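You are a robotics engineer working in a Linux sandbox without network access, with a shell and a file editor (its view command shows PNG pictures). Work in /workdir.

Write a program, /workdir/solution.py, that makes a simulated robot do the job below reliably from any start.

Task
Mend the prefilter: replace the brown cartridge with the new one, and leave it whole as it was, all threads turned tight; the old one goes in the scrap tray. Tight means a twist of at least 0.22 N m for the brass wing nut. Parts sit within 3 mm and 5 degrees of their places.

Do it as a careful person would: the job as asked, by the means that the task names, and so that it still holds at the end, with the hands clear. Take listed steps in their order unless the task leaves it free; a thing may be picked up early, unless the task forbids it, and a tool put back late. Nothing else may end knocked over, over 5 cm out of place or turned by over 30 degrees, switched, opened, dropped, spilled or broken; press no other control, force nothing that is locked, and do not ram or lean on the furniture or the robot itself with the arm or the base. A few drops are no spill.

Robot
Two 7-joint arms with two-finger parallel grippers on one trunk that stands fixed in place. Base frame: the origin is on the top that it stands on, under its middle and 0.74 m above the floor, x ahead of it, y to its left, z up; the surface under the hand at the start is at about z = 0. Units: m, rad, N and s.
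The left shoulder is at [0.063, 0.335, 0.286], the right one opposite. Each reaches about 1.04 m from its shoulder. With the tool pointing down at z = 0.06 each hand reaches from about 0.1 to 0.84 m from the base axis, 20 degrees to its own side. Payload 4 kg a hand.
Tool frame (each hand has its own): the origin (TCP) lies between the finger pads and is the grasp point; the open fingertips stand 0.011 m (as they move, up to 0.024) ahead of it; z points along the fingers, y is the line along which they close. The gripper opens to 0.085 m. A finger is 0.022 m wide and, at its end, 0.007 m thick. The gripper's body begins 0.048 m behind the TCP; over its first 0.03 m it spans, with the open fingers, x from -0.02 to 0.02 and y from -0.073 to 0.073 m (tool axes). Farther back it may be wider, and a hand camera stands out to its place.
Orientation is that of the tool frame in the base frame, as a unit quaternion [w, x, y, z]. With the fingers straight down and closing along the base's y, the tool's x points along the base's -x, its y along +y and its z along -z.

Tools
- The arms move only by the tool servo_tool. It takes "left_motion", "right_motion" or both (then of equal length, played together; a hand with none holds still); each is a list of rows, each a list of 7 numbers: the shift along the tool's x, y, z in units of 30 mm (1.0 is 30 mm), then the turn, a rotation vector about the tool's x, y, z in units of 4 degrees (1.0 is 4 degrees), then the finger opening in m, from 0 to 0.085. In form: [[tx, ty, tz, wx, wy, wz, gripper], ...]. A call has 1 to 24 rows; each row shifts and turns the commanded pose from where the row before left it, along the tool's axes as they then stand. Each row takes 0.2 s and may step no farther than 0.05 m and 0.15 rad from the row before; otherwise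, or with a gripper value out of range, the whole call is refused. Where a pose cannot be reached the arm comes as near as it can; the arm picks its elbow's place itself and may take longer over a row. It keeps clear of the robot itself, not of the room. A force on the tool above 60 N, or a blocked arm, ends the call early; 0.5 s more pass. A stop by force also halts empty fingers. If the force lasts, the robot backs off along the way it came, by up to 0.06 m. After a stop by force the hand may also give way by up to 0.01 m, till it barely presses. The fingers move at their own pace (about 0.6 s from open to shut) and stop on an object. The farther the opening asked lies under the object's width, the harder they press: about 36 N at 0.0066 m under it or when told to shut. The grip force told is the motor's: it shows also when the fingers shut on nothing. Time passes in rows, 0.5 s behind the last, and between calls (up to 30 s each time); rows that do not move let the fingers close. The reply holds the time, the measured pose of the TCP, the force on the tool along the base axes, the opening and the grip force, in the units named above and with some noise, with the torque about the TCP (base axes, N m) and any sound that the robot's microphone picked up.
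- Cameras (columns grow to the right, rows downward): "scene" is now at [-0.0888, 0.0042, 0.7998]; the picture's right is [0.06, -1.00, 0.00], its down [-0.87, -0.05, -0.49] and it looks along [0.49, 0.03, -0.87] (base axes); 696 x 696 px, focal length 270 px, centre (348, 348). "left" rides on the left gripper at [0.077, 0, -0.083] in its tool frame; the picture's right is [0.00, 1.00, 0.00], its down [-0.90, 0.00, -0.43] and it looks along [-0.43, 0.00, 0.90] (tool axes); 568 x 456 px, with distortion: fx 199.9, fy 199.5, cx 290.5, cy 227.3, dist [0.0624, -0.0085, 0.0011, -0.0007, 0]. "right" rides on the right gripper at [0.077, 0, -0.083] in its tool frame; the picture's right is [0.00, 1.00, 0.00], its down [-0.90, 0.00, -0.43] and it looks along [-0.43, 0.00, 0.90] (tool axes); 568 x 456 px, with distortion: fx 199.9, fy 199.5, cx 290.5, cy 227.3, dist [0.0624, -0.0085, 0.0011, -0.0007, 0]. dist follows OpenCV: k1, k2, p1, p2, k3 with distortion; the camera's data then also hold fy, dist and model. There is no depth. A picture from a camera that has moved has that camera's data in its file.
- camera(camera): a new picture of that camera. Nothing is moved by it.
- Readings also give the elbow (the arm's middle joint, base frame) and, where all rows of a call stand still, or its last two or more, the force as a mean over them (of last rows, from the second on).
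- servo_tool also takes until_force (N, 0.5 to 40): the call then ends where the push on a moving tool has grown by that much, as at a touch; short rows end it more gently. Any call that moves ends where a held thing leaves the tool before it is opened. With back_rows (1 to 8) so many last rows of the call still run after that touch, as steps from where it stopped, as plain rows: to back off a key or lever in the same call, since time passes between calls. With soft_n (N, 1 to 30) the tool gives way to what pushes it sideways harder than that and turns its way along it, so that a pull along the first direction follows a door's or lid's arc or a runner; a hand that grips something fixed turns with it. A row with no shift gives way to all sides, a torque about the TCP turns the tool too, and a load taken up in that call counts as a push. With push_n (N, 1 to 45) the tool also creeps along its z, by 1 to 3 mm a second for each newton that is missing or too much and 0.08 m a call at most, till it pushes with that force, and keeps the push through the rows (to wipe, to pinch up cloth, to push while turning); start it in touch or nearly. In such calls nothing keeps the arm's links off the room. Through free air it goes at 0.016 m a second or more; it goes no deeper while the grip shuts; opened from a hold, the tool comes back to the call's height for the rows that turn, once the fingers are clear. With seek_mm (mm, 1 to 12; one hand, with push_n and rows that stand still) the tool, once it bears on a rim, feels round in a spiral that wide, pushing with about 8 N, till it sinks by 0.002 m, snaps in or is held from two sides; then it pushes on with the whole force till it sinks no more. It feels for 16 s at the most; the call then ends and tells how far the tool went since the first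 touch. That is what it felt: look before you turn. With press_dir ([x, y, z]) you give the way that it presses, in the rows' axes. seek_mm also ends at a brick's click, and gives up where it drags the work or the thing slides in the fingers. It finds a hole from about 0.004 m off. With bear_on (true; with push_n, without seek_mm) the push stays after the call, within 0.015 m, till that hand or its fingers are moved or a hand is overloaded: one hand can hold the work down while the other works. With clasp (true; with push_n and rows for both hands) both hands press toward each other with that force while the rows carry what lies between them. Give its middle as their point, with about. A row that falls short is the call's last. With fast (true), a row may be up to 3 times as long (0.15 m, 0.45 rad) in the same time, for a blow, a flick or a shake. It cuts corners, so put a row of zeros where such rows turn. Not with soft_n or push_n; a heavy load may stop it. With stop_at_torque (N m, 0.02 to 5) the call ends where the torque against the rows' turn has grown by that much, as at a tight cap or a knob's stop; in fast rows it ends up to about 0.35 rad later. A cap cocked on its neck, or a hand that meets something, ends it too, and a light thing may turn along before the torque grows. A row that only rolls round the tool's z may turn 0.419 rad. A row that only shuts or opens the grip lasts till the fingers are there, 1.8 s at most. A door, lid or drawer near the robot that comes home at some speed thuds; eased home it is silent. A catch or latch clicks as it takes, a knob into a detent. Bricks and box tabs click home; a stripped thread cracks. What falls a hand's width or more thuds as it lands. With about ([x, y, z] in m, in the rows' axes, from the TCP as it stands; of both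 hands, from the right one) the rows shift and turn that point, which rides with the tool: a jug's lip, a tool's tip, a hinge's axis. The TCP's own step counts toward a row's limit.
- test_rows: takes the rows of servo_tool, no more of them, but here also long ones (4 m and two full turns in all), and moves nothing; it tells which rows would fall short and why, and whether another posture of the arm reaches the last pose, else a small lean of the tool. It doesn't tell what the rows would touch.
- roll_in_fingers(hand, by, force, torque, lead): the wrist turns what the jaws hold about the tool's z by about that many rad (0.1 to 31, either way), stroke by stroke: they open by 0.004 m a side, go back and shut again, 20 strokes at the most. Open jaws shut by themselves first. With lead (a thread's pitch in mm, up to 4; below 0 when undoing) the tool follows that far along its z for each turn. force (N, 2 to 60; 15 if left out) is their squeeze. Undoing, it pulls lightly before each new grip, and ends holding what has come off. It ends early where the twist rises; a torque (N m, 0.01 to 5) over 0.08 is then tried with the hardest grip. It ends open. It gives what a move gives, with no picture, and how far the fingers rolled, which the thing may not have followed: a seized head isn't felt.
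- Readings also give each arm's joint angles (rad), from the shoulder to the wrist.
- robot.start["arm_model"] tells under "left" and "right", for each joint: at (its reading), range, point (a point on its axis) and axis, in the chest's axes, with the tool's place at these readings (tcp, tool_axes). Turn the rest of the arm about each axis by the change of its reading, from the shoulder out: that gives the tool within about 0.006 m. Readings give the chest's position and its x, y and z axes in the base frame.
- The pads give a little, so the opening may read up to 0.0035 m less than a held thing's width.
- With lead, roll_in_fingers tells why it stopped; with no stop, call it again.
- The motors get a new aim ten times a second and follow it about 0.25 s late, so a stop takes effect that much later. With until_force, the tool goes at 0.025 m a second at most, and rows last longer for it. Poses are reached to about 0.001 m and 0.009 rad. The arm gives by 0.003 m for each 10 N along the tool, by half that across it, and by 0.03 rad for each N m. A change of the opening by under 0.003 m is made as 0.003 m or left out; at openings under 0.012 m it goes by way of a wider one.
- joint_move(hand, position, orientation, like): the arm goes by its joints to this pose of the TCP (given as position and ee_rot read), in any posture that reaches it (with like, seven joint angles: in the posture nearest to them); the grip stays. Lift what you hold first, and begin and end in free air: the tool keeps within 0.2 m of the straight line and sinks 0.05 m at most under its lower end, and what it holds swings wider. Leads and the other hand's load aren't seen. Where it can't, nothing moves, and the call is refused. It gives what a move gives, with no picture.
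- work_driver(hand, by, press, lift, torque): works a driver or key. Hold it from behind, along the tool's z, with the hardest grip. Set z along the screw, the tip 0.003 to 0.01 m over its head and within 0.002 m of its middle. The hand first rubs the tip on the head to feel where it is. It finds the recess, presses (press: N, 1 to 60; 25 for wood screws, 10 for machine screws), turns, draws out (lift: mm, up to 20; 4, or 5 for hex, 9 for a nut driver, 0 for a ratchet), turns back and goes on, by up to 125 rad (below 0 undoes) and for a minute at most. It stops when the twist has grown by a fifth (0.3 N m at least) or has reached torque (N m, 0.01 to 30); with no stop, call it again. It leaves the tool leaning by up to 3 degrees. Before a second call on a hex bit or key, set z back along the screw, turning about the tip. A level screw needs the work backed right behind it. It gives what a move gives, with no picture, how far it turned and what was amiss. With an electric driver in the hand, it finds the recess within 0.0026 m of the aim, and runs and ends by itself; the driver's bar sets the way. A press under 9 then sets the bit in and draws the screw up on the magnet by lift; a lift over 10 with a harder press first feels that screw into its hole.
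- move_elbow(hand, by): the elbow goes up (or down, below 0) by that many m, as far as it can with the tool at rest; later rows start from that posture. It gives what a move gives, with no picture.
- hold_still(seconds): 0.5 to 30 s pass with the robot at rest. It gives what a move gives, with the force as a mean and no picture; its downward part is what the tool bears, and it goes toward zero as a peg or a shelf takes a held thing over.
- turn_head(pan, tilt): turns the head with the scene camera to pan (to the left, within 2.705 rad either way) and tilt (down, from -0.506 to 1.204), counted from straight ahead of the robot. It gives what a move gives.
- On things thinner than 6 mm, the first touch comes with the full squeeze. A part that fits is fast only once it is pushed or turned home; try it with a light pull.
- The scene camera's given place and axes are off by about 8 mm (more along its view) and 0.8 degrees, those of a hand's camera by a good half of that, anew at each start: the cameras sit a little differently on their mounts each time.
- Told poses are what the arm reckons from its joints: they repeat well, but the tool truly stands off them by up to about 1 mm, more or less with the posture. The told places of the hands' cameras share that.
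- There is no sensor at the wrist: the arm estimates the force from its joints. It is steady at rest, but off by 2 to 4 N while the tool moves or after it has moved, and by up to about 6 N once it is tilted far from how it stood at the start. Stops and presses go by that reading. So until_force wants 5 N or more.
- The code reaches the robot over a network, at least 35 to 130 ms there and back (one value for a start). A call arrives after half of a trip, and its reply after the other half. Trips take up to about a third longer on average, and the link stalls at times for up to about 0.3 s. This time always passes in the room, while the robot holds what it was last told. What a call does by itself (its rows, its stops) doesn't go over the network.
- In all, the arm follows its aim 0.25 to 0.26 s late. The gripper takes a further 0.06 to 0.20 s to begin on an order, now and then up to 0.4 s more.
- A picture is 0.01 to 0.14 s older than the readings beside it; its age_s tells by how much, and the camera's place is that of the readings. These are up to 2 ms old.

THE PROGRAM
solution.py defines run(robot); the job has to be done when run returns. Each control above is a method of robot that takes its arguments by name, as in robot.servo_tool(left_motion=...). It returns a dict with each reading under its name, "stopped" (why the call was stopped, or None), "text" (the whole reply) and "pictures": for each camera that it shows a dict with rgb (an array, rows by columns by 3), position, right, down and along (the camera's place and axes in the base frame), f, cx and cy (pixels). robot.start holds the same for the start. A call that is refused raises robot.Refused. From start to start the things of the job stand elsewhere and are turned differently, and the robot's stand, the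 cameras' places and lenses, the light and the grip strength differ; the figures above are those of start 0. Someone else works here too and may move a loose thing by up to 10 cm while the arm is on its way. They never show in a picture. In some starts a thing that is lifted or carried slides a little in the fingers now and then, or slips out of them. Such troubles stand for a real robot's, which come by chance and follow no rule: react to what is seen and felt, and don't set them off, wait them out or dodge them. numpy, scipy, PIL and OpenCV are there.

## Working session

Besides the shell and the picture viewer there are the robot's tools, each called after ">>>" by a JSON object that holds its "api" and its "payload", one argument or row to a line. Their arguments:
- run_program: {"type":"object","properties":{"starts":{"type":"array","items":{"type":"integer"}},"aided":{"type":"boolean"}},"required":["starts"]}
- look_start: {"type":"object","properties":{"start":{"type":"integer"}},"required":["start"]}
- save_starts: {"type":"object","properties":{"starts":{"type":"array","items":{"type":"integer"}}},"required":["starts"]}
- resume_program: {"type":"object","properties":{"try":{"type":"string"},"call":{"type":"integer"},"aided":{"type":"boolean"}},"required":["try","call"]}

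Start 0 reads:
time_s: 0.0
left_position: [0.3688, 0.0696, 0.3696]
left_ee_rot: [-0.001, 0.001, 1.0, 0.0]
left_ft_force: [0.0, 0.0, 0.0]
left_wrist_torque: [0.0, 0.0, 0.01]
left_opening: 0.0853
left_grasp_force: 0.1
left_joint angles: [0.515, 0.229, -0.239, 1.403, 0.054, 1.517, 2.391]
left_elbow: [0.1452, 0.2881, 0.696]
right_position: [0.3099, -0.2133, 0.4428]
right_ee_rot: [0.0, 0.001, 1.0, 0.0]
right_ft_force: [0.0, 0.1, -0.1]
right_wrist_torque: [-0.01, -0.01, 0.0]
right_opening: 0.0853
right_grasp_force: 0.1
right_joint angles: [1.511, -0.182, 0.867, 1.524, 0.14, 1.735, 2.512]
right_elbow: [0.0629, -0.401, 0.701]
chest position: [-0.0001, -0.0, 0.286]
chest axes: [[1.0, 0.0, 0.0], [0.0, 1.0, 0.0], [0.0, 0.0, 1.0]]
head pan, tilt: [0.059, 1.054]
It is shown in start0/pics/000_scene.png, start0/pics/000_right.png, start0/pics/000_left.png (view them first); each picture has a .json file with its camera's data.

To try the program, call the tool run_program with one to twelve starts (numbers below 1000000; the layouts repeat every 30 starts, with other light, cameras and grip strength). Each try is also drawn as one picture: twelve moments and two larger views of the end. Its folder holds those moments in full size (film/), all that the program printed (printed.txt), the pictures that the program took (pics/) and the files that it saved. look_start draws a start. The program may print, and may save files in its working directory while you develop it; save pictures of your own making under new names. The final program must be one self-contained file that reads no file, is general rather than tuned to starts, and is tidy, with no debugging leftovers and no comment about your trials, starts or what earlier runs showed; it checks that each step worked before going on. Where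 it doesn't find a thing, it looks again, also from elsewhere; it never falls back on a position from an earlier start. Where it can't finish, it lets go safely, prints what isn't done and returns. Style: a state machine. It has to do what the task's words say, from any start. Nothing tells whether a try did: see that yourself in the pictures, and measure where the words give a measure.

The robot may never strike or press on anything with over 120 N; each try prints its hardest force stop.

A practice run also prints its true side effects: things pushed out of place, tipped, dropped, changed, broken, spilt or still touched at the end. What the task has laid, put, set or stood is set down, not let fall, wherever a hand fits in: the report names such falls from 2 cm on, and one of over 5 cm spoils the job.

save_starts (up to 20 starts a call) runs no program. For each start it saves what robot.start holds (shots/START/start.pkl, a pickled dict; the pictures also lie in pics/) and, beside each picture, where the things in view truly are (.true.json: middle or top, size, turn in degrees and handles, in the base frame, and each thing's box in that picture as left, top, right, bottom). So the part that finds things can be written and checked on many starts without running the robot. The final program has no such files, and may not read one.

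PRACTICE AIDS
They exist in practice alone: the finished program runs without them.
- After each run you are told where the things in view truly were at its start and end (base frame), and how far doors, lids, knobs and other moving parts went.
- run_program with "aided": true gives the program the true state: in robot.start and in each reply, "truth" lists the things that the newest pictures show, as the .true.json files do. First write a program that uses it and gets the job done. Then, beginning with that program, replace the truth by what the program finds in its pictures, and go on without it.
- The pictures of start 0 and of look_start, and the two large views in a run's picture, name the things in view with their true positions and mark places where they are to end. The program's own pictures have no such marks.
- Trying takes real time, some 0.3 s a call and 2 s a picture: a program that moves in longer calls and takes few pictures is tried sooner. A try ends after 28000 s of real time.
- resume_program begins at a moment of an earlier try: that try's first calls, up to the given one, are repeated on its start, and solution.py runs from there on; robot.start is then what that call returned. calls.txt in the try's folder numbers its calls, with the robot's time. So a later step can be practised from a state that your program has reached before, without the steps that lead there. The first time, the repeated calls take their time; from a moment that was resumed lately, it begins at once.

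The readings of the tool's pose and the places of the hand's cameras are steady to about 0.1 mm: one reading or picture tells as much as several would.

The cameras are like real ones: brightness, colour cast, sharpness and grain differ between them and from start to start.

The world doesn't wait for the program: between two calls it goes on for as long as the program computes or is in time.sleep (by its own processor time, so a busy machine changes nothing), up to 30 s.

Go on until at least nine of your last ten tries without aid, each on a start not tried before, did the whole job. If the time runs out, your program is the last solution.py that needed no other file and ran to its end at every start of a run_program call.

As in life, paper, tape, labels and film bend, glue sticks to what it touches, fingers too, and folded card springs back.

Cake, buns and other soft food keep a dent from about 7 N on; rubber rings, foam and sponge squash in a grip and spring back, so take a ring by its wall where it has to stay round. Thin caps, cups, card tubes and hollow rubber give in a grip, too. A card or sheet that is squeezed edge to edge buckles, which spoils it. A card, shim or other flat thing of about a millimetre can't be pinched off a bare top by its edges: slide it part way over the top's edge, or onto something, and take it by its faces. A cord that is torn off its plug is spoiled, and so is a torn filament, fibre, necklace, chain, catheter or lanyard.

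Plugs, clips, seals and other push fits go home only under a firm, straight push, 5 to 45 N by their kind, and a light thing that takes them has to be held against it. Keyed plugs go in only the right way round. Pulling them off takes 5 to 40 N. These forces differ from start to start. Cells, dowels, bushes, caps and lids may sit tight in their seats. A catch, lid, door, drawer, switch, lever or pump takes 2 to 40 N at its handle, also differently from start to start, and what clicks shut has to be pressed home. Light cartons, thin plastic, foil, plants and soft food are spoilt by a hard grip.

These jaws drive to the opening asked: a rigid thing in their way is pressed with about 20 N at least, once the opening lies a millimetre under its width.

```bash
cd /workdir; ls -laR . | head -50; cat start0/pics/*.json; nproc; free -g; python3 -V; pip list 2>/dev/null
```

```text
.:
total 16
drwxr-xr-x  4 agent agent 4096 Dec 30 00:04 .
drwxr-xr-x 22 root  root  4096 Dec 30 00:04 ..
drwxr-xr-x  2 agent agent 4096 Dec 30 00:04 pics
drwxr-xr-x  3 agent agent 4096 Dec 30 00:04 start0

./pics:
total 8
drwxr-xr-x 2 agent agent 4096 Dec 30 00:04 .
drwxr-xr-x 4 agent agent 4096 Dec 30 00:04 ..

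./start0:
total 12
drwxr-xr-x 3 agent agent 4096 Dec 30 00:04 .
drwxr-xr-x 4 agent agent 4096 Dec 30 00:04 ..
drwxr-xr-x 2 agent agent 4096 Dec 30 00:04 pics

./start0/pics:
total 1312
drwxr-xr-x 2 agent agent   4096 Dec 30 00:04 .
drwxr-xr-x 3 agent agent   4096 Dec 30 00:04 ..
-rw-r--r-- 1 agent agent    271 Jan  1  1970 000_left.json
-rw-r--r-- 1 agent agent 318724 Jan  1  1970 000_left.png
-rw-r--r-- 1 agent agent    276 Jan  1  1970 000_right.json
-rw-r--r-- 1 agent agent 405483 Jan  1  1970 000_right.png
-rw-r--r-- 1 agent agent    198 Jan  1  1970 000_scene.json
-rw-r--r-- 1 agent agent 595795 Jan  1  1970 000_scene.png
{"position": [0.2919, 0.0691, 0.4529], "right": [0.0031, 1.0, 0.0016], "down": [0.903, -0.0035, 0.4296], "along": [0.4296, 0.0002, -0.903], "f": 199.9, "cx": 290.5, "cy": 227.3, "fy": 199.5, "dist": [0.0624, -0.0085, 0.0011, -0.0007, 0], "model": "radial", "age_s": 0.03}{"position": [0.2333, -0.2135, 0.5266], "right": [0.0025, 1.0, 0.0011], "down": [0.9029, -0.0027, 0.4298], "along": [0.4298, -0.0001, -0.9029], "f": 199.9, "cx": 290.5, "cy": 227.3, "fy": 199.5, "dist": [0.0624, -0.0085, 0.0011, -0.0007, 0], "model": "radial", "age_s": 0.038}{"position": [-0.0888, 0.0042, 0.7998], "right": [0.0588, -0.9983, 0.0], "down": [-0.8684, -0.0512, -0.4932], "along": [0.4924, 0.029, -0.8699], "f": 270.1, "cx": 348.0, "cy": 348.0, "age_s": 0.021}2
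               total        used        free      shared  buff/cache   available
Mem:               3           0           3           0           0           3
Swap:              0           0           0
Python 3.13.15
```

View /workdir/start0/pics/000_scene.png

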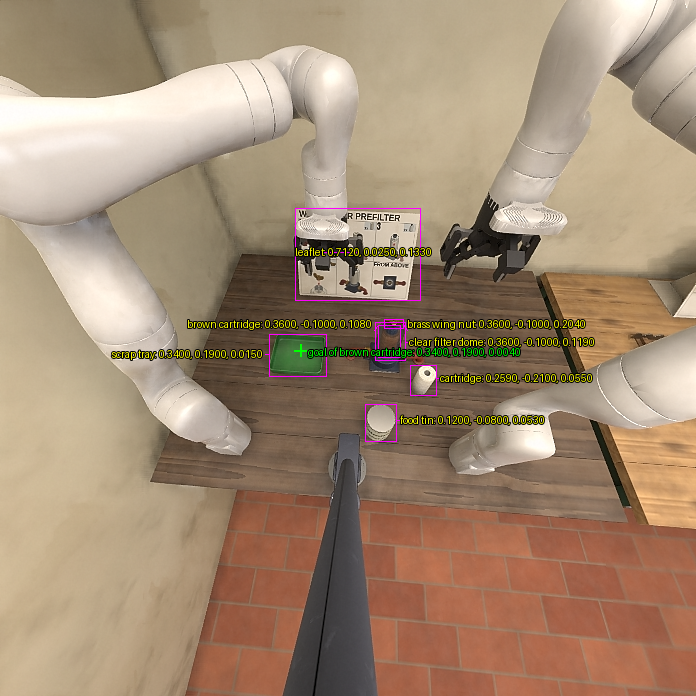

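View /workdir/start0/pics/000_right.png

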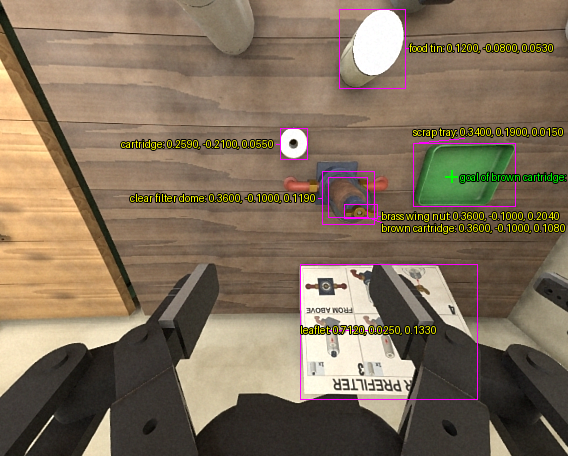

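View /workdir/start0/pics/000_left.png

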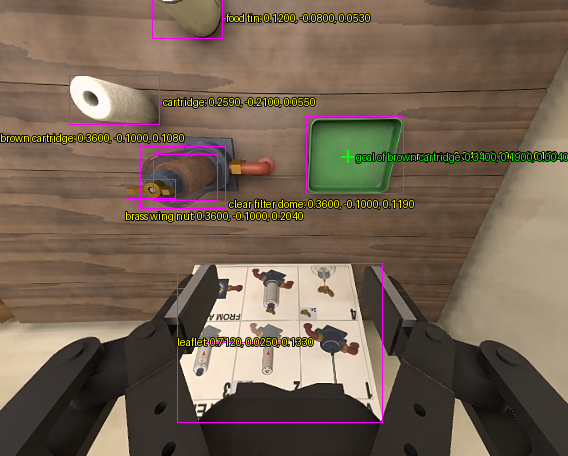

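>>> {"api": "save_starts", "payload": {
  "starts": [0,1,2,3,4,5,6,7,8,9,10,11,12,13,14,15,16,17,18,19]
}}

```text
shots/0: start.pkl, pics/000_scene.true.json, pics/000_right.true.json, pics/000_left.true.json
shots/1: start.pkl, pics/000_scene.true.json, pics/000_right.true.json, pics/000_left.true.json
shots/2: start.pkl, pics/000_scene.true.json, pics/000_right.true.json, pics/000_left.true.json
shots/3: start.pkl, pics/000_scene.true.json, pics/000_right.true.json, pics/000_left.true.json
shots/4: start.pkl, pics/000_scene.true.json, pics/000_right.true.json, pics/000_left.true.json
shots/5: start.pkl, pics/000_scene.true.json, pics/000_right.true.json, pics/000_left.true.json
shots/6: start.pkl, pics/000_scene.true.json, pics/000_right.true.json, pics/000_left.true.json
shots/7: start.pkl, pics/000_scene.true.json, pics/000_right.true.json, pics/000_left.true.json
shots/8: start.pkl, pics/000_scene.true.json, pics/000_right.true.json, pics/000_left.true.json
shots/9: start.pkl, pics/000_scene.true.json, pics/000_right.true.json, pics/000_left.true.json
shots/10: start.pkl, pics/000_scene.true.json, pics/000_right.true.json, pics/000_left.true.json
shots/11: start.pkl, pics/000_scene.true.json, pics/000_right.true.json, pics/000_left.true.json
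shots/12: start.pkl, pics/000_scene.true.json, pics/000_right.true.json, pics/000_left.true.json
shots/13: start.pkl, pics/000_scene.true.json, pics/000_right.true.json, pics/000_left.true.json
shots/14: start.pkl, pics/000_scene.true.json, pics/000_right.true.json, pics/000_left.true.json
shots/15: start.pkl, pics/000_scene.true.json, pics/000_right.true.json, pics/000_left.true.json
shots/16: start.pkl, pics/000_scene.true.json, pics/000_right.true.json, pics/000_left.true.json
shots/17: start.pkl, pics/000_scene.true.json, pics/000_right.true.json, pics/000_left.true.json
shots/18: start.pkl, pics/000_scene.true.json, pics/000_right.true.json, pics/000_left.true.json
shots/19: start.pkl, pics/000_scene.true.json, pics/000_right.true.json, pics/000_left.true.json
```

```bash
cd /workdir; ls shots/0 shots/0/pics; cat shots/0/pics/000_scene.true.json; echo; python3 -c "
import pickle
d=pickle.load(open('shots/0/start.pkl','rb'))
for k,v in d.items():
    if k=='pictures':
        for c,p in v.items(): print(c,{a:(b if a!='rgb' else b.shape) for a,b in p.items()})
    else: print(k,':',v)
"; python3 -c "
import numpy,scipy,cv2,PIL;print(numpy.__version__,scipy.__version__,cv2.__version__,PIL.__version__)
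try:
  import matplotlib; print(matplotlib.__version__)
except Exception as e: print(e)"
```

```text
shots/0:
pics
start.pkl

shots/0/pics:
000_left.json
000_left.png
000_left.true.json
000_right.json
000_right.png
000_right.true.json
000_scene.json
000_scene.png
000_scene.true.json
{"time_s": 0.0, "things": [{"name": "cartridge", "centre": [0.259, -0.21, 0.055], "size": [0.053, 0.05, 0.11], "yaw": 42.0, "tilt": 0, "foot_top_z": [0.0, 0.11], "box": [410, 365, 436, 395]}, {"name": "clear filter dome", "centre": [0.36, -0.1, 0.119], "size": [0.077, 0.077, 0.147], "yaw": -90.0, "tilt": 0, "foot_top_z": [0.045, 0.192], "box": [375, 322, 405, 360]}, {"name": "brass wing nut", "centre": [0.36, -0.1, 0.204], "size": [0.052, 0.019, 0.023], "yaw": -90.0, "tilt": 0, "foot_top_z": [0.192, 0.215], "box": [384, 319, 403, 328]}, {"name": "brown cartridge", "centre": [0.36, -0.1, 0.108], "size": [0.053, 0.05, 0.11], "yaw": -90.0, "tilt": 0, "foot_top_z": [0.053, 0.163], "box": [378, 325, 400, 357]}, {"name": "scrap", "top": [0.34, 0.19, 0.004], "size": [0.164, 0.134], "yaw": -90.0}, {"name": "scrap tray", "centre": [0.34, 0.19, 0.015], "size": [0.17, 0.14, 0.03], "yaw": -90.0, "tilt": 0, "foot_top_z": [0.0, 0.03], "box": [269, 334, 326, 376]}, {"name": "food tin", "centre": [0.12, -0.08, 0.053], "size": [0.074, 0.07, 0.106], "yaw": -97.0, "tilt": 0, "foot_top_z": [0.0, 0.106], "box": [365, 404, 396, 441]}, {"name": "leaflet", "centre": [0.712, 0.025, 0.133], "size": [0.42, 0.193, 0.265], "yaw": -89.0, "tilt": 0, "foot_top_z": [0.0, 0.265], "box": [295, 208, 420, 300]}]}
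stopped : None
text : time_s: 0.0
left_position: [0.3688, 0.0696, 0.3696]
left_ee_rot: [-0.001, 0.001, 1.0, 0.0]
left_ft_force: [0.0, 0.0, 0.0]
left_wrist_torque: [0.0, 0.0, 0.01]
left_opening: 0.0853
left_grasp_force: 0.1
left_joint angles: [0.515, 0.229, -0.239, 1.403, 0.054, 1.517, 2.391]
left_elbow: [0.1452, 0.2881, 0.696]
right_position: [0.3099, -0.2133, 0.4428]
right_ee_rot: [0.0, 0.001, 1.0, 0.0]
right_ft_force: [0.0, 0.1, -0.1]
right_wrist_torque: [-0.01, -0.01, 0.0]
right_opening: 0.0853
right_grasp_force: 0.1
right_joint angles: [1.511, -0.182, 0.867, 1.524, 0.14, 1.735, 2.512]
right_elbow: [0.0629, -0.401, 0.701]
chest position: [-0.0001, -0.0, 0.286]
chest axes: [[1.0, 0.0, 0.0], [0.0, 1.0, 0.0], [0.0, 0.0, 1.0]]
head pan, tilt: [0.059, 1.054]
time_s : 0.0
left_position : [0.3688, 0.0696, 0.3696]
left_ee_rot : [-0.001, 0.001, 1.0, 0.0]
left_ft_force : [0.0, 0.0, 0.0]
left_wrist_torque : [0.0, 0.0, 0.01]
left_opening : 0.0853
left_grasp_force : 0.1
left_joint angles : [0.515, 0.229, -0.239, 1.403, 0.054, 1.517, 2.391]
left_elbow : [0.1452, 0.2881, 0.696]
right_position : [0.3099, -0.2133, 0.4428]
right_ee_rot : [0.0, 0.001, 1.0, 0.0]
right_ft_force : [0.0, 0.1, -0.1]
right_wrist_torque : [-0.01, -0.01, 0.0]
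right_opening : 0.0853
right_grasp_force : 0.1
right_joint angles : [1.511, -0.182, 0.867, 1.524, 0.14, 1.735, 2.512]
right_elbow : [0.0629, -0.401, 0.701]
chest position : [-0.0001, -0.0, 0.286]
chest axes : [[1.0, 0.0, 0.0], [0.0, 1.0, 0.0], [0.0, 0.0, 1.0]]
head pan, tilt : [0.059, 1.054]
scene {'position': array([-0.0888,  0.0042,  0.7998]), 'right': array([ 0.0588, -0.9983,  0.    ]), 'down': array([-0.8684, -0.0512, -0.4932]), 'along': array([ 0.4924,  0.029 , -0.8699]), 'f': 270.1, 'cx': 348.0, 'cy': 348.0, 'age_s': 0.021, 'rgb': (696, 696, 3)}
right {'position': array([ 0.2333, -0.2135,  0.5266]), 'right': array([0.0025, 1.    , 0.0011]), 'down': array([ 0.9029, -0.0027,  0.4298]), 'along': array([ 4.298e-01, -1.000e-04, -9.029e-01]), 'f': 199.9, 'cx': 290.5, 'cy': 227.3, 'fy': 199.5, 'dist': array([ 0.0624, -0.0085,  0.0011, -0.0007,  0.    ]), 'model': 'radial', 'age_s': 0.038, 'rgb': (456, 568, 3)}
left {'position': array([0.2919, 0.0691, 0.4529]), 'right': array([0.0031, 1.    , 0.0016]), 'down': array([ 0.903 , -0.0035,  0.4296]), 'along': array([ 4.296e-01,  2.000e-04, -9.030e-01]), 'f': 199.9, 'cx': 290.5, 'cy': 227.3, 'fy': 199.5, 'dist': array([ 0.0624, -0.0085,  0.0011, -0.0007,  0.    ]), 'model': 'radial', 'age_s': 0.03, 'rgb': (456, 568, 3)}
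arm_model : {'left': {'at': [0.51557, 0.22899, -0.23894, 1.40324, 0.05358, 1.51704, 2.39197], 'range': [[-3.05433, 3.05433], [-2.19911, 2.19911], [-3.05433, 3.05433], [0.03491, 2.53073], [-3.05433, 3.05433], [-2.04204, 2.04204], [-3.05433, 3.05433]], 'point': [[0.06, 0.33, -0.1283], [0.0626, 0.3347, 0.0], [0.1073, 0.3167, 0.2049], [0.1446, 0.2885, 0.4102], [0.2923, 0.1417, 0.399], [0.3695, 0.0694, 0.3932], [0.3691, 0.0694, 0.2257]], 'axis': [[0.0, 0.0, -1.0], [0.493, 0.87, 0.0], [0.1975, -0.1119, 0.9739], [0.6795, 0.7317, -0.0537], [0.7296, -0.6817, -0.0551], [0.6827, 0.7307, -0.0003], [-0.0012, 0.0007, -1.0]], 'slides': [False, False, False, False, False, False, False], 'tcp': [0.369, 0.0695, 0.0837], 'tool_axes': [[-1.0, 0.0018, 0.0012], [0.0018, 1.0, 0.0007], [-0.0012, 0.0007, -1.0]]}, 'right': {'at': [1.51163, -0.18099, 0.86725, 1.52402, 0.1391, 1.73451, 2.51083], 'range': [[-3.05433, 3.05433], [-2.19911, 2.19911], [-3.05433, 3.05433], [0.03491, 2.53073], [-3.05433, 3.05433], [-2.04204, 2.04204], [-3.05433, 3.05433]], 'point': [[0.06, -0.33, -0.1283], [0.0654, -0.3303, 0.0], [0.0695, -0.3685, 0.207], [0.0634, -0.4013, 0.4148], [0.2258, -0.2752, 0.4495], [0.3102, -0.2135, 0.4667], [0.31, -0.2133, 0.2993]], 'axis': [[0.0, 0.0, 1.0], [-0.9983, 0.0591, 0.0], [0.0106, 0.1797, -0.9837], [-0.6014, 0.7871, 0.1373], [-0.7975, -0.5811, -0.1624], [-0.5889, 0.8082, 0.0005], [0.0008, 0.0, 1.0]], 'slides': [False, False, False, False, False, False, False], 'tcp': [0.3098, -0.2133, 0.1572], 'tool_axes': [[-1.0, 0.0011, 0.0008], [0.0011, 1.0, 0.0], [-0.0008, 0.0, -1.0]]}}
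2.3.5 1.16.1 4.12.0 12.3.0
No module named 'matplotlib'
```

>>> {"api": "save_starts", "payload": {
  "starts": [20,21,22,23,24,25,26,27,28,29]
}}

```text
shots/20: start.pkl, pics/000_scene.true.json, pics/000_right.true.json, pics/000_left.true.json
shots/21: start.pkl, pics/000_scene.true.json, pics/000_right.true.json, pics/000_left.true.json
shots/22: start.pkl, pics/000_scene.true.json, pics/000_right.true.json, pics/000_left.true.json
shots/23: start.pkl, pics/000_scene.true.json, pics/000_right.true.json, pics/000_left.true.json
shots/24: start.pkl, pics/000_scene.true.json, pics/000_right.true.json, pics/000_left.true.json
shots/25: start.pkl, pics/000_scene.true.json, pics/000_right.true.json, pics/000_left.true.json
shots/26: start.pkl, pics/000_scene.true.json, pics/000_right.true.json, pics/000_left.true.json
shots/27: start.pkl, pics/000_scene.true.json, pics/000_right.true.json, pics/000_left.true.json
shots/28: start.pkl, pics/000_scene.true.json, pics/000_right.true.json, pics/000_left.true.json
shots/29: start.pkl, pics/000_scene.true.json, pics/000_right.true.json, pics/000_left.true.json
```

```bash
cd /workdir; python3 -c "
import json,pickle
for s in range(30):
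    T={}
    for c in ['scene','left','right']:
        for t in json.load(open(f'shots/{s}/pics/000_{c}.true.json'))['things']: T[t['name']]=t
    d=pickle.load(open(f'shots/{s}/start.pkl','rb'))
    print('==',s,d['left_position'],d['right_position'],d['head pan, tilt'],d['chest position'])
    for n,t in T.items(): print('   ',n,t.get('centre',t.get('top')),t['size'],t['yaw'],t.get('foot_top_z'))
"
```

```text
== 0 [0.3688, 0.0696, 0.3696] [0.3099, -0.2133, 0.4428] [0.059, 1.054] [-0.0001, -0.0, 0.286]
    cartridge [0.259, -0.21, 0.055] [0.053, 0.05, 0.11] 42.0 [0.0, 0.11]
    clear filter dome [0.36, -0.1, 0.119] [0.077, 0.077, 0.147] -90.0 [0.045, 0.192]
    brass wing nut [0.36, -0.1, 0.204] [0.052, 0.019, 0.023] -90.0 [0.192, 0.215]
    brown cartridge [0.36, -0.1, 0.108] [0.053, 0.05, 0.11] -90.0 [0.053, 0.163]
    scrap [0.34, 0.19, 0.004] [0.164, 0.134] -90.0 None
    scrap tray [0.34, 0.19, 0.015] [0.17, 0.14, 0.03] -90.0 [0.0, 0.03]
    food tin [0.12, -0.08, 0.053] [0.074, 0.07, 0.106] -97.0 [0.0, 0.106]
    leaflet [0.712, 0.025, 0.133] [0.42, 0.193, 0.265] -89.0 [0.0, 0.265]
== 1 [0.3678, 0.0756, 0.4331] [0.3359, -0.1681, 0.4375] [0.021, 1.11] [0.0, 0.0, 0.2859]
    cartridge [0.551, -0.221, 0.055] [0.053, 0.05, 0.11] -23.0 [0.0, 0.11]
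    clear filter dome [0.255, -0.028, 0.119] [0.077, 0.077, 0.147] -45.0 [0.045, 0.192]
    brass wing nut [0.255, -0.028, 0.204] [0.052, 0.019, 0.023] -45.0 [0.192, 0.215]
    brown cartridge [0.255, -0.028, 0.108] [0.053, 0.05, 0.11] -45.0 [0.053, 0.163]
    scrap [0.035, 0.163, 0.004] [0.164, 0.134] -45.0 None
    leaflet [0.493, 0.147, 0.133] [0.42, 0.193, 0.265] -57.0 [0.0, 0.265]
== 2 [0.3338, 0.1741, 0.4396] [0.4308, -0.1631, 0.3702] [0.262, 1.094] [-0.0001, -0.0, 0.286]
    cartridge [0.307, -0.202, 0.055] [0.053, 0.05, 0.11] -39.0 [0.0, 0.11]
    clear filter dome [0.36, 0.0, 0.119] [0.077, 0.077, 0.147] -90.0 [0.045, 0.192]
    brass wing nut [0.36, 0.0, 0.204] [0.052, 0.019, 0.023] -90.0 [0.192, 0.215]
    brown cartridge [0.36, 0.0, 0.108] [0.053, 0.05, 0.11] -90.0 [0.053, 0.163]
    scrap [0.34, 0.29, 0.004] [0.164, 0.134] -90.0 None
    leaflet [0.59, -0.108, 0.133] [0.42, 0.193, 0.265] -77.0 [0.0, 0.265]
    scrap tray [0.34, 0.29, 0.015] [0.17, 0.14, 0.03] -90.0 [0.0, 0.03]
== 3 [0.364, 0.0948, 0.3697] [0.3767, -0.2647, 0.3929] [-0.028, 0.84] [0.0, 0.0002, 0.2859]
    cartridge [0.265, -0.243, 0.055] [0.053, 0.05, 0.11] 139.0 [0.0, 0.11]
    clear filter dome [0.36, -0.1, 0.119] [0.077, 0.077, 0.147] -90.0 [0.045, 0.192]
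    brass wing nut [0.36, -0.1, 0.204] [0.052, 0.019, 0.023] -90.0 [0.192, 0.215]
    brown cartridge [0.36, -0.1, 0.108] [0.053, 0.05, 0.11] -90.0 [0.053, 0.163]
    scrap [0.34, 0.19, 0.004] [0.164, 0.134] -90.0 None
    scrap tray [0.34, 0.19, 0.015] [0.17, 0.14, 0.03] -90.0 [0.0, 0.03]
    leaflet [0.622, -0.139, 0.133] [0.42, 0.193, 0.265] -102.0 [0.0, 0.265]
    food tin [0.12, -0.08, 0.053] [0.074, 0.07, 0.106] -97.0 [0.0, 0.106]
== 4 [0.4565, -0.0524, 0.4043] [0.4118, -0.4708, 0.4188] [-0.222, 1.168] [0.0, -0.0, 0.2859]
    cartridge [0.297, -0.366, 0.055] [0.053, 0.05, 0.11] 118.0 [0.0, 0.11]
    clear filter dome [0.21, -0.2, 0.119] [0.077, 0.077, 0.147] -90.0 [0.045, 0.192]
    brass wing nut [0.21, -0.2, 0.204] [0.052, 0.019, 0.023] -90.0 [0.192, 0.215]
    brown cartridge [0.21, -0.2, 0.108] [0.053, 0.05, 0.11] -90.0 [0.053, 0.163]
    scrap [0.19, 0.09, 0.004] [0.164, 0.134] -90.0 None
    leaflet [0.445, -0.077, 0.133] [0.42, 0.193, 0.265] -105.0 [0.0, 0.265]
== 5 [0.3346, 0.1722, 0.4027] [0.4273, -0.1716, 0.3701] [0.024, 0.995] [-0.0, 0.0001, 0.2858]
    cartridge [0.413, -0.221, 0.055] [0.053, 0.05, 0.11] -172.0 [0.0, 0.11]
    clear filter dome [0.36, 0.0, 0.119] [0.077, 0.077, 0.147] -90.0 [0.045, 0.192]
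    brass wing nut [0.36, 0.0, 0.204] [0.052, 0.019, 0.023] -90.0 [0.192, 0.215]
    brown cartridge [0.36, 0.0, 0.108] [0.053, 0.05, 0.11] -90.0 [0.053, 0.163]
    scrap [0.34, 0.29, 0.004] [0.164, 0.134] -90.0 None
    scrap tray [0.34, 0.29, 0.015] [0.17, 0.14, 0.03] -90.0 [0.0, 0.03]
    food tin [0.12, 0.02, 0.053] [0.074, 0.07, 0.106] -97.0 [0.0, 0.106]
    leaflet [0.647, 0.128, 0.133] [0.42, 0.193, 0.265] -83.0 [0.0, 0.265]
== 6 [0.3584, 0.115, 0.408] [0.3567, -0.1206, 0.3972] [0.183, 1.201] [-0.0, 0.0, 0.286]
    cartridge [0.295, -0.23, 0.055] [0.053, 0.05, 0.11] -41.0 [0.0, 0.11]
    clear filter dome [0.219, 0.007, 0.119] [0.077, 0.077, 0.147] -45.0 [0.045, 0.192]
    brass wing nut [0.219, 0.007, 0.204] [0.052, 0.019, 0.023] -45.0 [0.192, 0.215]
    brown cartridge [0.219, 0.007, 0.108] [0.053, 0.05, 0.11] -45.0 [0.053, 0.163]
    scrap [0.0, 0.198, 0.004] [0.164, 0.134] -45.0 None
    leaflet [0.469, 0.117, 0.133] [0.42, 0.193, 0.265] -36.0 [0.0, 0.265]
== 7 [0.3706, -0.0665, 0.436] [0.376, -0.5244, 0.4296] [-0.101, 1.08] [0.0, 0.0, 0.2859]
    cartridge [0.273, -0.296, 0.055] [0.053, 0.05, 0.11] -94.0 [0.0, 0.11]
    clear filter dome [0.21, -0.15, 0.119] [0.077, 0.077, 0.147] -90.0 [0.045, 0.192]
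    brass wing nut [0.21, -0.15, 0.204] [0.052, 0.019, 0.023] -90.0 [0.192, 0.215]
    brown cartridge [0.21, -0.15, 0.108] [0.053, 0.05, 0.11] -90.0 [0.053, 0.163]
    scrap [0.19, 0.14, 0.004] [0.164, 0.134] -90.0 None
    leaflet [0.49, -0.175, 0.133] [0.42, 0.193, 0.265] -109.0 [0.0, 0.265]
== 8 [0.3605, 0.1077, 0.4381] [0.3117, -0.2117, 0.496] [-0.059, 0.979] [-0.0, 0.0001, 0.2858]
    cartridge [0.238, -0.23, 0.055] [0.053, 0.05, 0.11] 49.0 [0.0, 0.11]
    clear filter dome [0.36, -0.1, 0.119] [0.077, 0.077, 0.147] -90.0 [0.045, 0.192]
    brass wing nut [0.36, -0.1, 0.204] [0.052, 0.019, 0.023] -90.0 [0.192, 0.215]
    brown cartridge [0.36, -0.1, 0.108] [0.053, 0.05, 0.11] -90.0 [0.053, 0.163]
    scrap [0.34, 0.19, 0.004] [0.164, 0.134] -90.0 None
    scrap tray [0.34, 0.19, 0.015] [0.17, 0.14, 0.03] -90.0 [0.0, 0.03]
    leaflet [0.593, -0.044, 0.133] [0.42, 0.193, 0.265] -111.0 [0.0, 0.265]
== 9 [0.4544, -0.0687, 0.37] [0.3187, -0.4401, 0.3924] [-0.267, 1.115] [0.0001, 0.0002, 0.2858]
    cartridge [0.272, -0.455, 0.055] [0.053, 0.05, 0.11] -156.0 [0.0, 0.11]
    clear filter dome [0.26, -0.2, 0.119] [0.077, 0.077, 0.147] -90.0 [0.045, 0.192]
    brass wing nut [0.26, -0.2, 0.204] [0.052, 0.019, 0.023] -90.0 [0.192, 0.215]
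    brown cartridge [0.26, -0.2, 0.108] [0.053, 0.05, 0.11] -90.0 [0.053, 0.163]
    scrap [0.24, 0.09, 0.004] [0.164, 0.134] -90.0 None
    leaflet [0.514, -0.252, 0.133] [0.42, 0.193, 0.265] -79.0 [0.0, 0.265]
== 10 [0.4197, 0.1881, 0.3698] [0.3566, -0.1196, 0.3702] [0.168, 1.038] [-0.0, -0.0002, 0.2858]
    cartridge [0.382, -0.225, 0.055] [0.053, 0.05, 0.11] 154.0 [0.0, 0.11]
    clear filter dome [0.36, 0.0, 0.119] [0.077, 0.077, 0.147] -90.0 [0.045, 0.192]
    brass wing nut [0.36, 0.0, 0.204] [0.052, 0.019, 0.023] -90.0 [0.192, 0.215]
    brown cartridge [0.36, 0.0, 0.108] [0.053, 0.05, 0.11] -90.0 [0.053, 0.163]
    scrap [0.34, 0.29, 0.004] [0.164, 0.134] -90.0 None
    scrap tray [0.34, 0.29, 0.015] [0.17, 0.14, 0.03] -90.0 [0.0, 0.03]
    leaflet [0.612, -0.002, 0.133] [0.42, 0.193, 0.265] -109.0 [0.0, 0.265]
    food tin [0.12, 0.02, 0.053] [0.074, 0.07, 0.106] -97.0 [0.0, 0.106]
== 11 [0.3444, 0.1512, 0.4049] [0.3216, -0.1948, 0.4355] [0.346, 1.201] [0.0001, 0.0, 0.2859]
    cartridge [0.379, -0.148, 0.055] [0.053, 0.05, 0.11] 88.0 [0.0, 0.11]
    clear filter dome [0.255, -0.028, 0.119] [0.077, 0.077, 0.147] -45.0 [0.045, 0.192]
    brass wing nut [0.255, -0.028, 0.204] [0.052, 0.019, 0.023] -45.0 [0.192, 0.215]
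    brown cartridge [0.255, -0.028, 0.108] [0.053, 0.05, 0.11] -45.0 [0.053, 0.163]
    scrap [0.035, 0.163, 0.004] [0.164, 0.134] -45.0 None
    leaflet [0.368, 0.267, 0.133] [0.42, 0.193, 0.265] -49.0 [0.0, 0.265]
== 12 [0.358, 0.1165, 0.4041] [0.2943, -0.234, 0.4481] [0.054, 1.016] [0.0002, -0.0002, 0.2858]
    cartridge [0.455, -0.226, 0.055] [0.053, 0.05, 0.11] -55.0 [0.0, 0.11]
    clear filter dome [0.36, -0.1, 0.119] [0.077, 0.077, 0.147] -90.0 [0.045, 0.192]
    brass wing nut [0.36, -0.1, 0.204] [0.052, 0.019, 0.023] -90.0 [0.192, 0.215]
    brown cartridge [0.36, -0.1, 0.108] [0.053, 0.05, 0.11] -90.0 [0.053, 0.163]
    scrap [0.34, 0.19, 0.004] [0.164, 0.134] -90.0 None
    scrap tray [0.34, 0.19, 0.015] [0.17, 0.14, 0.03] -90.0 [0.0, 0.03]
== 13 [0.4597, 0.0063, 0.3705] [0.259, -0.2728, 0.4893] [0.005, 1.096] [-0.0001, 0.0, 0.2858]
    cartridge [0.175, -0.154, 0.055] [0.053, 0.05, 0.11] -31.0 [0.0, 0.11]
    clear filter dome [0.31, -0.15, 0.119] [0.077, 0.077, 0.147] -90.0 [0.045, 0.192]
    brass wing nut [0.31, -0.15, 0.204] [0.052, 0.019, 0.023] -90.0 [0.192, 0.215]
    brown cartridge [0.31, -0.15, 0.108] [0.053, 0.05, 0.11] -90.0 [0.053, 0.163]
    scrap [0.29, 0.14, 0.004] [0.164, 0.134] -90.0 None
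    leaflet [0.604, -0.14, 0.133] [0.42, 0.193, 0.265] -97.0 [0.0, 0.265]
    scrap tray [0.29, 0.14, 0.015] [0.17, 0.14, 0.03] -90.0 [0.0, 0.03]
== 14 [0.3503, 0.1372, 0.4091] [0.3526, -0.1311, 0.4219] [0.23, 1.141] [0.0, -0.0001, 0.2857]
    cartridge [0.401, -0.104, 0.055] [0.053, 0.05, 0.11] -138.0 [0.0, 0.11]
    clear filter dome [0.255, -0.028, 0.119] [0.077, 0.077, 0.147] -45.0 [0.045, 0.192]
    brass wing nut [0.255, -0.028, 0.204] [0.052, 0.019, 0.023] -45.0 [0.192, 0.215]
    brown cartridge [0.255, -0.028, 0.108] [0.053, 0.05, 0.11] -45.0 [0.053, 0.163]
    scrap [0.035, 0.163, 0.004] [0.164, 0.134] -45.0 None
    leaflet [0.373, 0.223, 0.133] [0.42, 0.193, 0.265] -63.0 [0.0, 0.265]
== 15 [0.3549, 0.1258, 0.3702] [0.4282, -0.1678, 0.3702] [-0.042, 1.014] [0.0001, 0.0001, 0.2859]
    cartridge [0.437, -0.369, 0.055] [0.053, 0.05, 0.11] 80.0 [0.0, 0.11]
    clear filter dome [0.36, 0.0, 0.119] [0.077, 0.077, 0.147] -90.0 [0.045, 0.192]
    brass wing nut [0.36, 0.0, 0.204] [0.052, 0.019, 0.023] -90.0 [0.192, 0.215]
    brown cartridge [0.36, 0.0, 0.108] [0.053, 0.05, 0.11] -90.0 [0.053, 0.163]
    scrap [0.34, 0.29, 0.004] [0.164, 0.134] -90.0 None
    leaflet [0.672, -0.094, 0.133] [0.42, 0.193, 0.265] -98.0 [0.0, 0.265]
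    scrap tray [0.34, 0.29, 0.015] [0.17, 0.14, 0.03] -90.0 [0.0, 0.03]
    food tin [0.12, 0.02, 0.053] [0.074, 0.07, 0.106] -97.0 [0.0, 0.106]
== 16 [0.4549, -0.0662, 0.3699] [0.3003, -0.4529, 0.4232] [-0.361, 1.201] [0.0001, 0.0, 0.2858]
    cartridge [0.066, -0.196, 0.055] [0.053, 0.05, 0.11] 103.0 [0.0, 0.11]
    clear filter dome [0.21, -0.15, 0.119] [0.077, 0.077, 0.147] -90.0 [0.045, 0.192]
    brass wing nut [0.21, -0.15, 0.204] [0.052, 0.019, 0.023] -90.0 [0.192, 0.215]
    brown cartridge [0.21, -0.15, 0.108] [0.053, 0.05, 0.11] -90.0 [0.053, 0.163]
    scrap [0.19, 0.14, 0.004] [0.164, 0.134] -90.0 None
    leaflet [0.519, -0.132, 0.133] [0.42, 0.193, 0.265] -81.0 [0.0, 0.265]
== 17 [0.3217, 0.194, 0.4677] [0.3653, -0.0899, 0.3698] [0.372, 1.201] [0.0, -0.0002, 0.2857]
    cartridge [0.392, -0.11, 0.055] [0.053, 0.05, 0.11] -59.0 [0.0, 0.11]
    clear filter dome [0.219, 0.007, 0.119] [0.077, 0.077, 0.147] -45.0 [0.045, 0.192]
    brass wing nut [0.219, 0.007, 0.204] [0.052, 0.019, 0.023] -45.0 [0.192, 0.215]
    brown cartridge [0.219, 0.007, 0.108] [0.053, 0.05, 0.11] -45.0 [0.053, 0.163]
    scrap [0.0, 0.198, 0.004] [0.164, 0.134] -45.0 None
    leaflet [0.416, 0.263, 0.133] [0.42, 0.193, 0.265] -41.0 [0.0, 0.265]
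== 18 [0.3606, 0.1058, 0.3701] [0.3305, -0.1796, 0.4159] [0.045, 1.016] [0.0, -0.0, 0.2858]
    cartridge [0.456, -0.231, 0.055] [0.053, 0.05, 0.11] -19.0 [0.0, 0.11]
    clear filter dome [0.36, -0.1, 0.119] [0.077, 0.077, 0.147] -90.0 [0.045, 0.192]
    brass wing nut [0.36, -0.1, 0.204] [0.052, 0.019, 0.023] -90.0 [0.192, 0.215]
    brown cartridge [0.36, -0.1, 0.108] [0.053, 0.05, 0.11] -90.0 [0.053, 0.163]
    scrap [0.34, 0.19, 0.004] [0.164, 0.134] -90.0 None
    scrap tray [0.34, 0.19, 0.015] [0.17, 0.14, 0.03] -90.0 [0.0, 0.03]
    food tin [0.12, -0.08, 0.053] [0.074, 0.07, 0.106] -97.0 [0.0, 0.106]
== 19 [0.4548, 0.0678, 0.3699] [0.3125, -0.211, 0.4227] [-0.072, 1.025] [0.0001, -0.0002, 0.2859]
    cartridge [0.389, -0.246, 0.055] [0.053, 0.05, 0.11] -61.0 [0.0, 0.11]
    clear filter dome [0.36, -0.1, 0.119] [0.077, 0.077, 0.147] -90.0 [0.045, 0.192]
    brass wing nut [0.36, -0.1, 0.204] [0.052, 0.019, 0.023] -90.0 [0.192, 0.215]
    brown cartridge [0.36, -0.1, 0.108] [0.053, 0.05, 0.11] -90.0 [0.053, 0.163]
    scrap [0.34, 0.19, 0.004] [0.164, 0.134] -90.0 None
    leaflet [0.617, -0.017, 0.133] [0.42, 0.193, 0.265] -75.0 [0.0, 0.265]
    scrap tray [0.34, 0.19, 0.015] [0.17, 0.14, 0.03] -90.0 [0.0, 0.03]
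    food tin [0.12, -0.08, 0.053] [0.074, 0.07, 0.106] -97.0 [0.0, 0.106]
== 20 [0.3093, 0.2143, 0.4595] [0.367, -0.0824, 0.3698] [0.337, 1.201] [0.0001, 0.0002, 0.2858]
    cartridge [0.244, -0.111, 0.055] [0.053, 0.05, 0.11] 123.0 [0.0, 0.11]
    clear filter dome [0.219, 0.007, 0.119] [0.077, 0.077, 0.147] -45.0 [0.045, 0.192]
    brass wing nut [0.219, 0.007, 0.204] [0.052, 0.019, 0.023] -45.0 [0.192, 0.215]
    brown cartridge [0.219, 0.007, 0.108] [0.053, 0.05, 0.11] -45.0 [0.053, 0.163]
    scrap [0.0, 0.198, 0.004] [0.164, 0.134] -45.0 None
    leaflet [0.503, 0.128, 0.133] [0.42, 0.193, 0.265] -42.0 [0.0, 0.265]
== 21 [0.3595, 0.1111, 0.37] [0.3319, -0.1758, 0.431] [0.171, 1.201] [0.0, 0.0, 0.2859]
    cartridge [0.268, -0.17, 0.055] [0.053, 0.05, 0.11] -53.0 [0.0, 0.11]
    clear filter dome [0.36, -0.1, 0.119] [0.077, 0.077, 0.147] -90.0 [0.045, 0.192]
    brass wing nut [0.36, -0.1, 0.204] [0.052, 0.019, 0.023] -90.0 [0.192, 0.215]
    brown cartridge [0.36, -0.1, 0.108] [0.053, 0.05, 0.11] -90.0 [0.053, 0.163]
    scrap [0.34, 0.19, 0.004] [0.164, 0.134] -90.0 None
    scrap tray [0.34, 0.19, 0.015] [0.17, 0.14, 0.03] -90.0 [0.0, 0.03]
    leaflet [0.645, 0.02, 0.133] [0.42, 0.193, 0.265] -73.0 [0.0, 0.265]
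    food tin [0.12, -0.08, 0.053] [0.074, 0.07, 0.106] -97.0 [0.0, 0.106]
== 22 [0.4545, 0.0684, 0.3697] [0.3246, -0.1895, 0.4795] [0.019, 1.012] [-0.0, -0.0001, 0.2858]
    cartridge [0.343, -0.251, 0.055] [0.053, 0.05, 0.11] -98.0 [0.0, 0.11]
    clear filter dome [0.36, -0.1, 0.119] [0.077, 0.077, 0.147] -90.0 [0.045, 0.192]
    brass wing nut [0.36, -0.1, 0.204] [0.052, 0.019, 0.023] -90.0 [0.192, 0.215]
    brown cartridge [0.36, -0.1, 0.108] [0.053, 0.05, 0.11] -90.0 [0.053, 0.163]
    scrap [0.34, 0.19, 0.004] [0.164, 0.134] -90.0 None
    leaflet [0.658, 0.012, 0.133] [0.42, 0.193, 0.265] -104.0 [0.0, 0.265]
    scrap tray [0.34, 0.19, 0.015] [0.17, 0.14, 0.03] -90.0 [0.0, 0.03]
== 23 [0.3552, 0.1244, 0.4097] [0.3535, -0.1283, 0.37] [-0.028, 1.094] [-0.0001, 0.0, 0.2861]
    cartridge [0.386, -0.265, 0.055] [0.053, 0.05, 0.11] 74.0 [0.0, 0.11]
    clear filter dome [0.36, 0.0, 0.119] [0.077, 0.077, 0.147] -90.0 [0.045, 0.192]
    brass wing nut [0.36, 0.0, 0.204] [0.052, 0.019, 0.023] -90.0 [0.192, 0.215]
    brown cartridge [0.36, 0.0, 0.108] [0.053, 0.05, 0.11] -90.0 [0.053, 0.163]
    scrap [0.34, 0.29, 0.004] [0.164, 0.134] -90.0 None
    food tin [0.12, 0.02, 0.053] [0.074, 0.07, 0.106] -97.0 [0.0, 0.106]
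    leaflet [0.638, 0.08, 0.133] [0.42, 0.193, 0.265] -84.0 [0.0, 0.265]
    scrap tray [0.34, 0.29, 0.015] [0.17, 0.14, 0.03] -90.0 [0.0, 0.03]
== 24 [0.3482, 0.1418, 0.4387] [0.362, -0.1031, 0.37] [0.202, 1.037] [0.0001, 0.0001, 0.2858]
    cartridge [0.339, -0.19, 0.055] [0.053, 0.05, 0.11] 101.0 [0.0, 0.11]
    clear filter dome [0.36, 0.0, 0.119] [0.077, 0.077, 0.147] -90.0 [0.045, 0.192]
    brass wing nut [0.36, 0.0, 0.204] [0.052, 0.019, 0.023] -90.0 [0.192, 0.215]
    brown cartridge [0.36, 0.0, 0.108] [0.053, 0.05, 0.11] -90.0 [0.053, 0.163]
    scrap [0.34, 0.29, 0.004] [0.164, 0.134] -90.0 None
    food tin [0.12, 0.02, 0.053] [0.074, 0.07, 0.106] -97.0 [0.0, 0.106]
== 25 [0.3309, 0.1792, 0.4371] [0.3595, -0.1115, 0.3698] [0.155, 1.201] [0.0001, 0.0001, 0.2858]
    cartridge [0.421, -0.202, 0.055] [0.053, 0.05, 0.11] -162.0 [0.0, 0.11]
    clear filter dome [0.219, 0.007, 0.119] [0.077, 0.077, 0.147] -45.0 [0.045, 0.192]
    brass wing nut [0.219, 0.007, 0.204] [0.052, 0.019, 0.023] -45.0 [0.192, 0.215]
    brown cartridge [0.219, 0.007, 0.108] [0.053, 0.05, 0.11] -45.0 [0.053, 0.163]
    scrap [0.0, 0.198, 0.004] [0.164, 0.134] -45.0 None
    leaflet [0.475, 0.116, 0.133] [0.42, 0.193, 0.265] -63.0 [0.0, 0.265]
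== 26 [0.3671, 0.0811, 0.4232] [0.2934, -0.2355, 0.439] [-0.168, 1.04] [0.0001, -0.0001, 0.2858]
    cartridge [0.212, -0.235, 0.055] [0.053, 0.05, 0.11] -46.0 [0.0, 0.11]
    clear filter dome [0.36, -0.1, 0.119] [0.077, 0.077, 0.147] -90.0 [0.045, 0.192]
    brass wing nut [0.36, -0.1, 0.204] [0.052, 0.019, 0.023] -90.0 [0.192, 0.215]
    brown cartridge [0.36, -0.1, 0.108] [0.053, 0.05, 0.11] -90.0 [0.053, 0.163]
    scrap [0.34, 0.19, 0.004] [0.164, 0.134] -90.0 None
    scrap tray [0.34, 0.19, 0.015] [0.17, 0.14, 0.03] -90.0 [0.0, 0.03]
== 27 [0.3742, -0.0347, 0.4582] [0.3619, -0.4051, 0.4296] [-0.117, 1.086] [-0.0001, 0.0001, 0.2858]
    cartridge [0.249, -0.353, 0.055] [0.053, 0.05, 0.11] -179.0 [0.0, 0.11]
    clear filter dome [0.26, -0.15, 0.119] [0.077, 0.077, 0.147] -90.0 [0.045, 0.192]
    brass wing nut [0.26, -0.15, 0.204] [0.052, 0.019, 0.023] -90.0 [0.192, 0.215]
    brown cartridge [0.26, -0.15, 0.108] [0.053, 0.05, 0.11] -90.0 [0.053, 0.163]
    scrap [0.24, 0.14, 0.004] [0.164, 0.134] -90.0 None
    leaflet [0.522, -0.186, 0.133] [0.42, 0.193, 0.265] -76.0 [0.0, 0.265]
== 28 [0.3643, 0.0951, 0.3949] [0.3147, -0.2053, 0.4231] [0.033, 1.129] [0.0, 0.0001, 0.2858]
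    cartridge [0.476, -0.225, 0.055] [0.053, 0.05, 0.11] -86.0 [0.0, 0.11]
    clear filter dome [0.36, -0.1, 0.119] [0.077, 0.077, 0.147] -90.0 [0.045, 0.192]
    brass wing nut [0.36, -0.1, 0.204] [0.052, 0.019, 0.023] -90.0 [0.192, 0.215]
    brown cartridge [0.36, -0.1, 0.108] [0.053, 0.05, 0.11] -90.0 [0.053, 0.163]
    scrap [0.34, 0.19, 0.004] [0.164, 0.134] -90.0 None
    scrap tray [0.34, 0.19, 0.015] [0.17, 0.14, 0.03] -90.0 [0.0, 0.03]
    food tin [0.12, -0.08, 0.053] [0.074, 0.07, 0.106] -97.0 [0.0, 0.106]
== 29 [0.3649, 0.0927, 0.4207] [0.2972, -0.2306, 0.4364] [-0.077, 1.005] [0.0001, -0.0002, 0.2859]
    cartridge [0.418, -0.236, 0.055] [0.053, 0.05, 0.11] 83.0 [0.0, 0.11]
    clear filter dome [0.36, -0.1, 0.119] [0.077, 0.077, 0.147] -90.0 [0.045, 0.192]
    brass wing nut [0.36, -0.1, 0.204] [0.052, 0.019, 0.023] -90.0 [0.192, 0.215]
    brown cartridge [0.36, -0.1, 0.108] [0.053, 0.05, 0.11] -90.0 [0.053, 0.163]
    scrap [0.34, 0.19, 0.004] [0.164, 0.134] -90.0 None
    scrap tray [0.34, 0.19, 0.015] [0.17, 0.14, 0.03] -90.0 [0.0, 0.03]
    food tin [0.12, -0.08, 0.053] [0.074, 0.07, 0.106] -97.0 [0.0, 0.106]
```

```bash
cd /workdir; mkdir -p dev; cat > dev/mont.py <<'E'
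import sys
from PIL import Image, ImageDraw
def mont(files,out,cols,size=None,crop=None):
    ims=[Image.open(f).convert('RGB') for f in files]
    if crop: ims=[i.crop(crop) for i in ims]
    if size: ims=[i.resize(size,Image.LANCZOS) for i in ims]
    w=max(i.width for i in ims);h=max(i.height for i in ims)
    rows=(len(ims)+cols-1)//cols
    M=Image.new('RGB',(w*cols,h*rows))
    for k,i in enumerate(ims):
        M.paste(i,((k%cols)*w,(k//cols)*h))
        ImageDraw.Draw(M).text(((k%cols)*w+3,(k//cols)*h+3),str(files[k])[-34:],fill=(255,255,0))
    M.save(out)
E
python3 -c "
import sys;sys.path.insert(0,'dev')
from mont import mont
mont([f'shots/{s}/pics/000_scene.png' for s in range(0,12)],'dev/m1.png',4,crop=(130,130,580,520))
"
```

```text
(no output)
```

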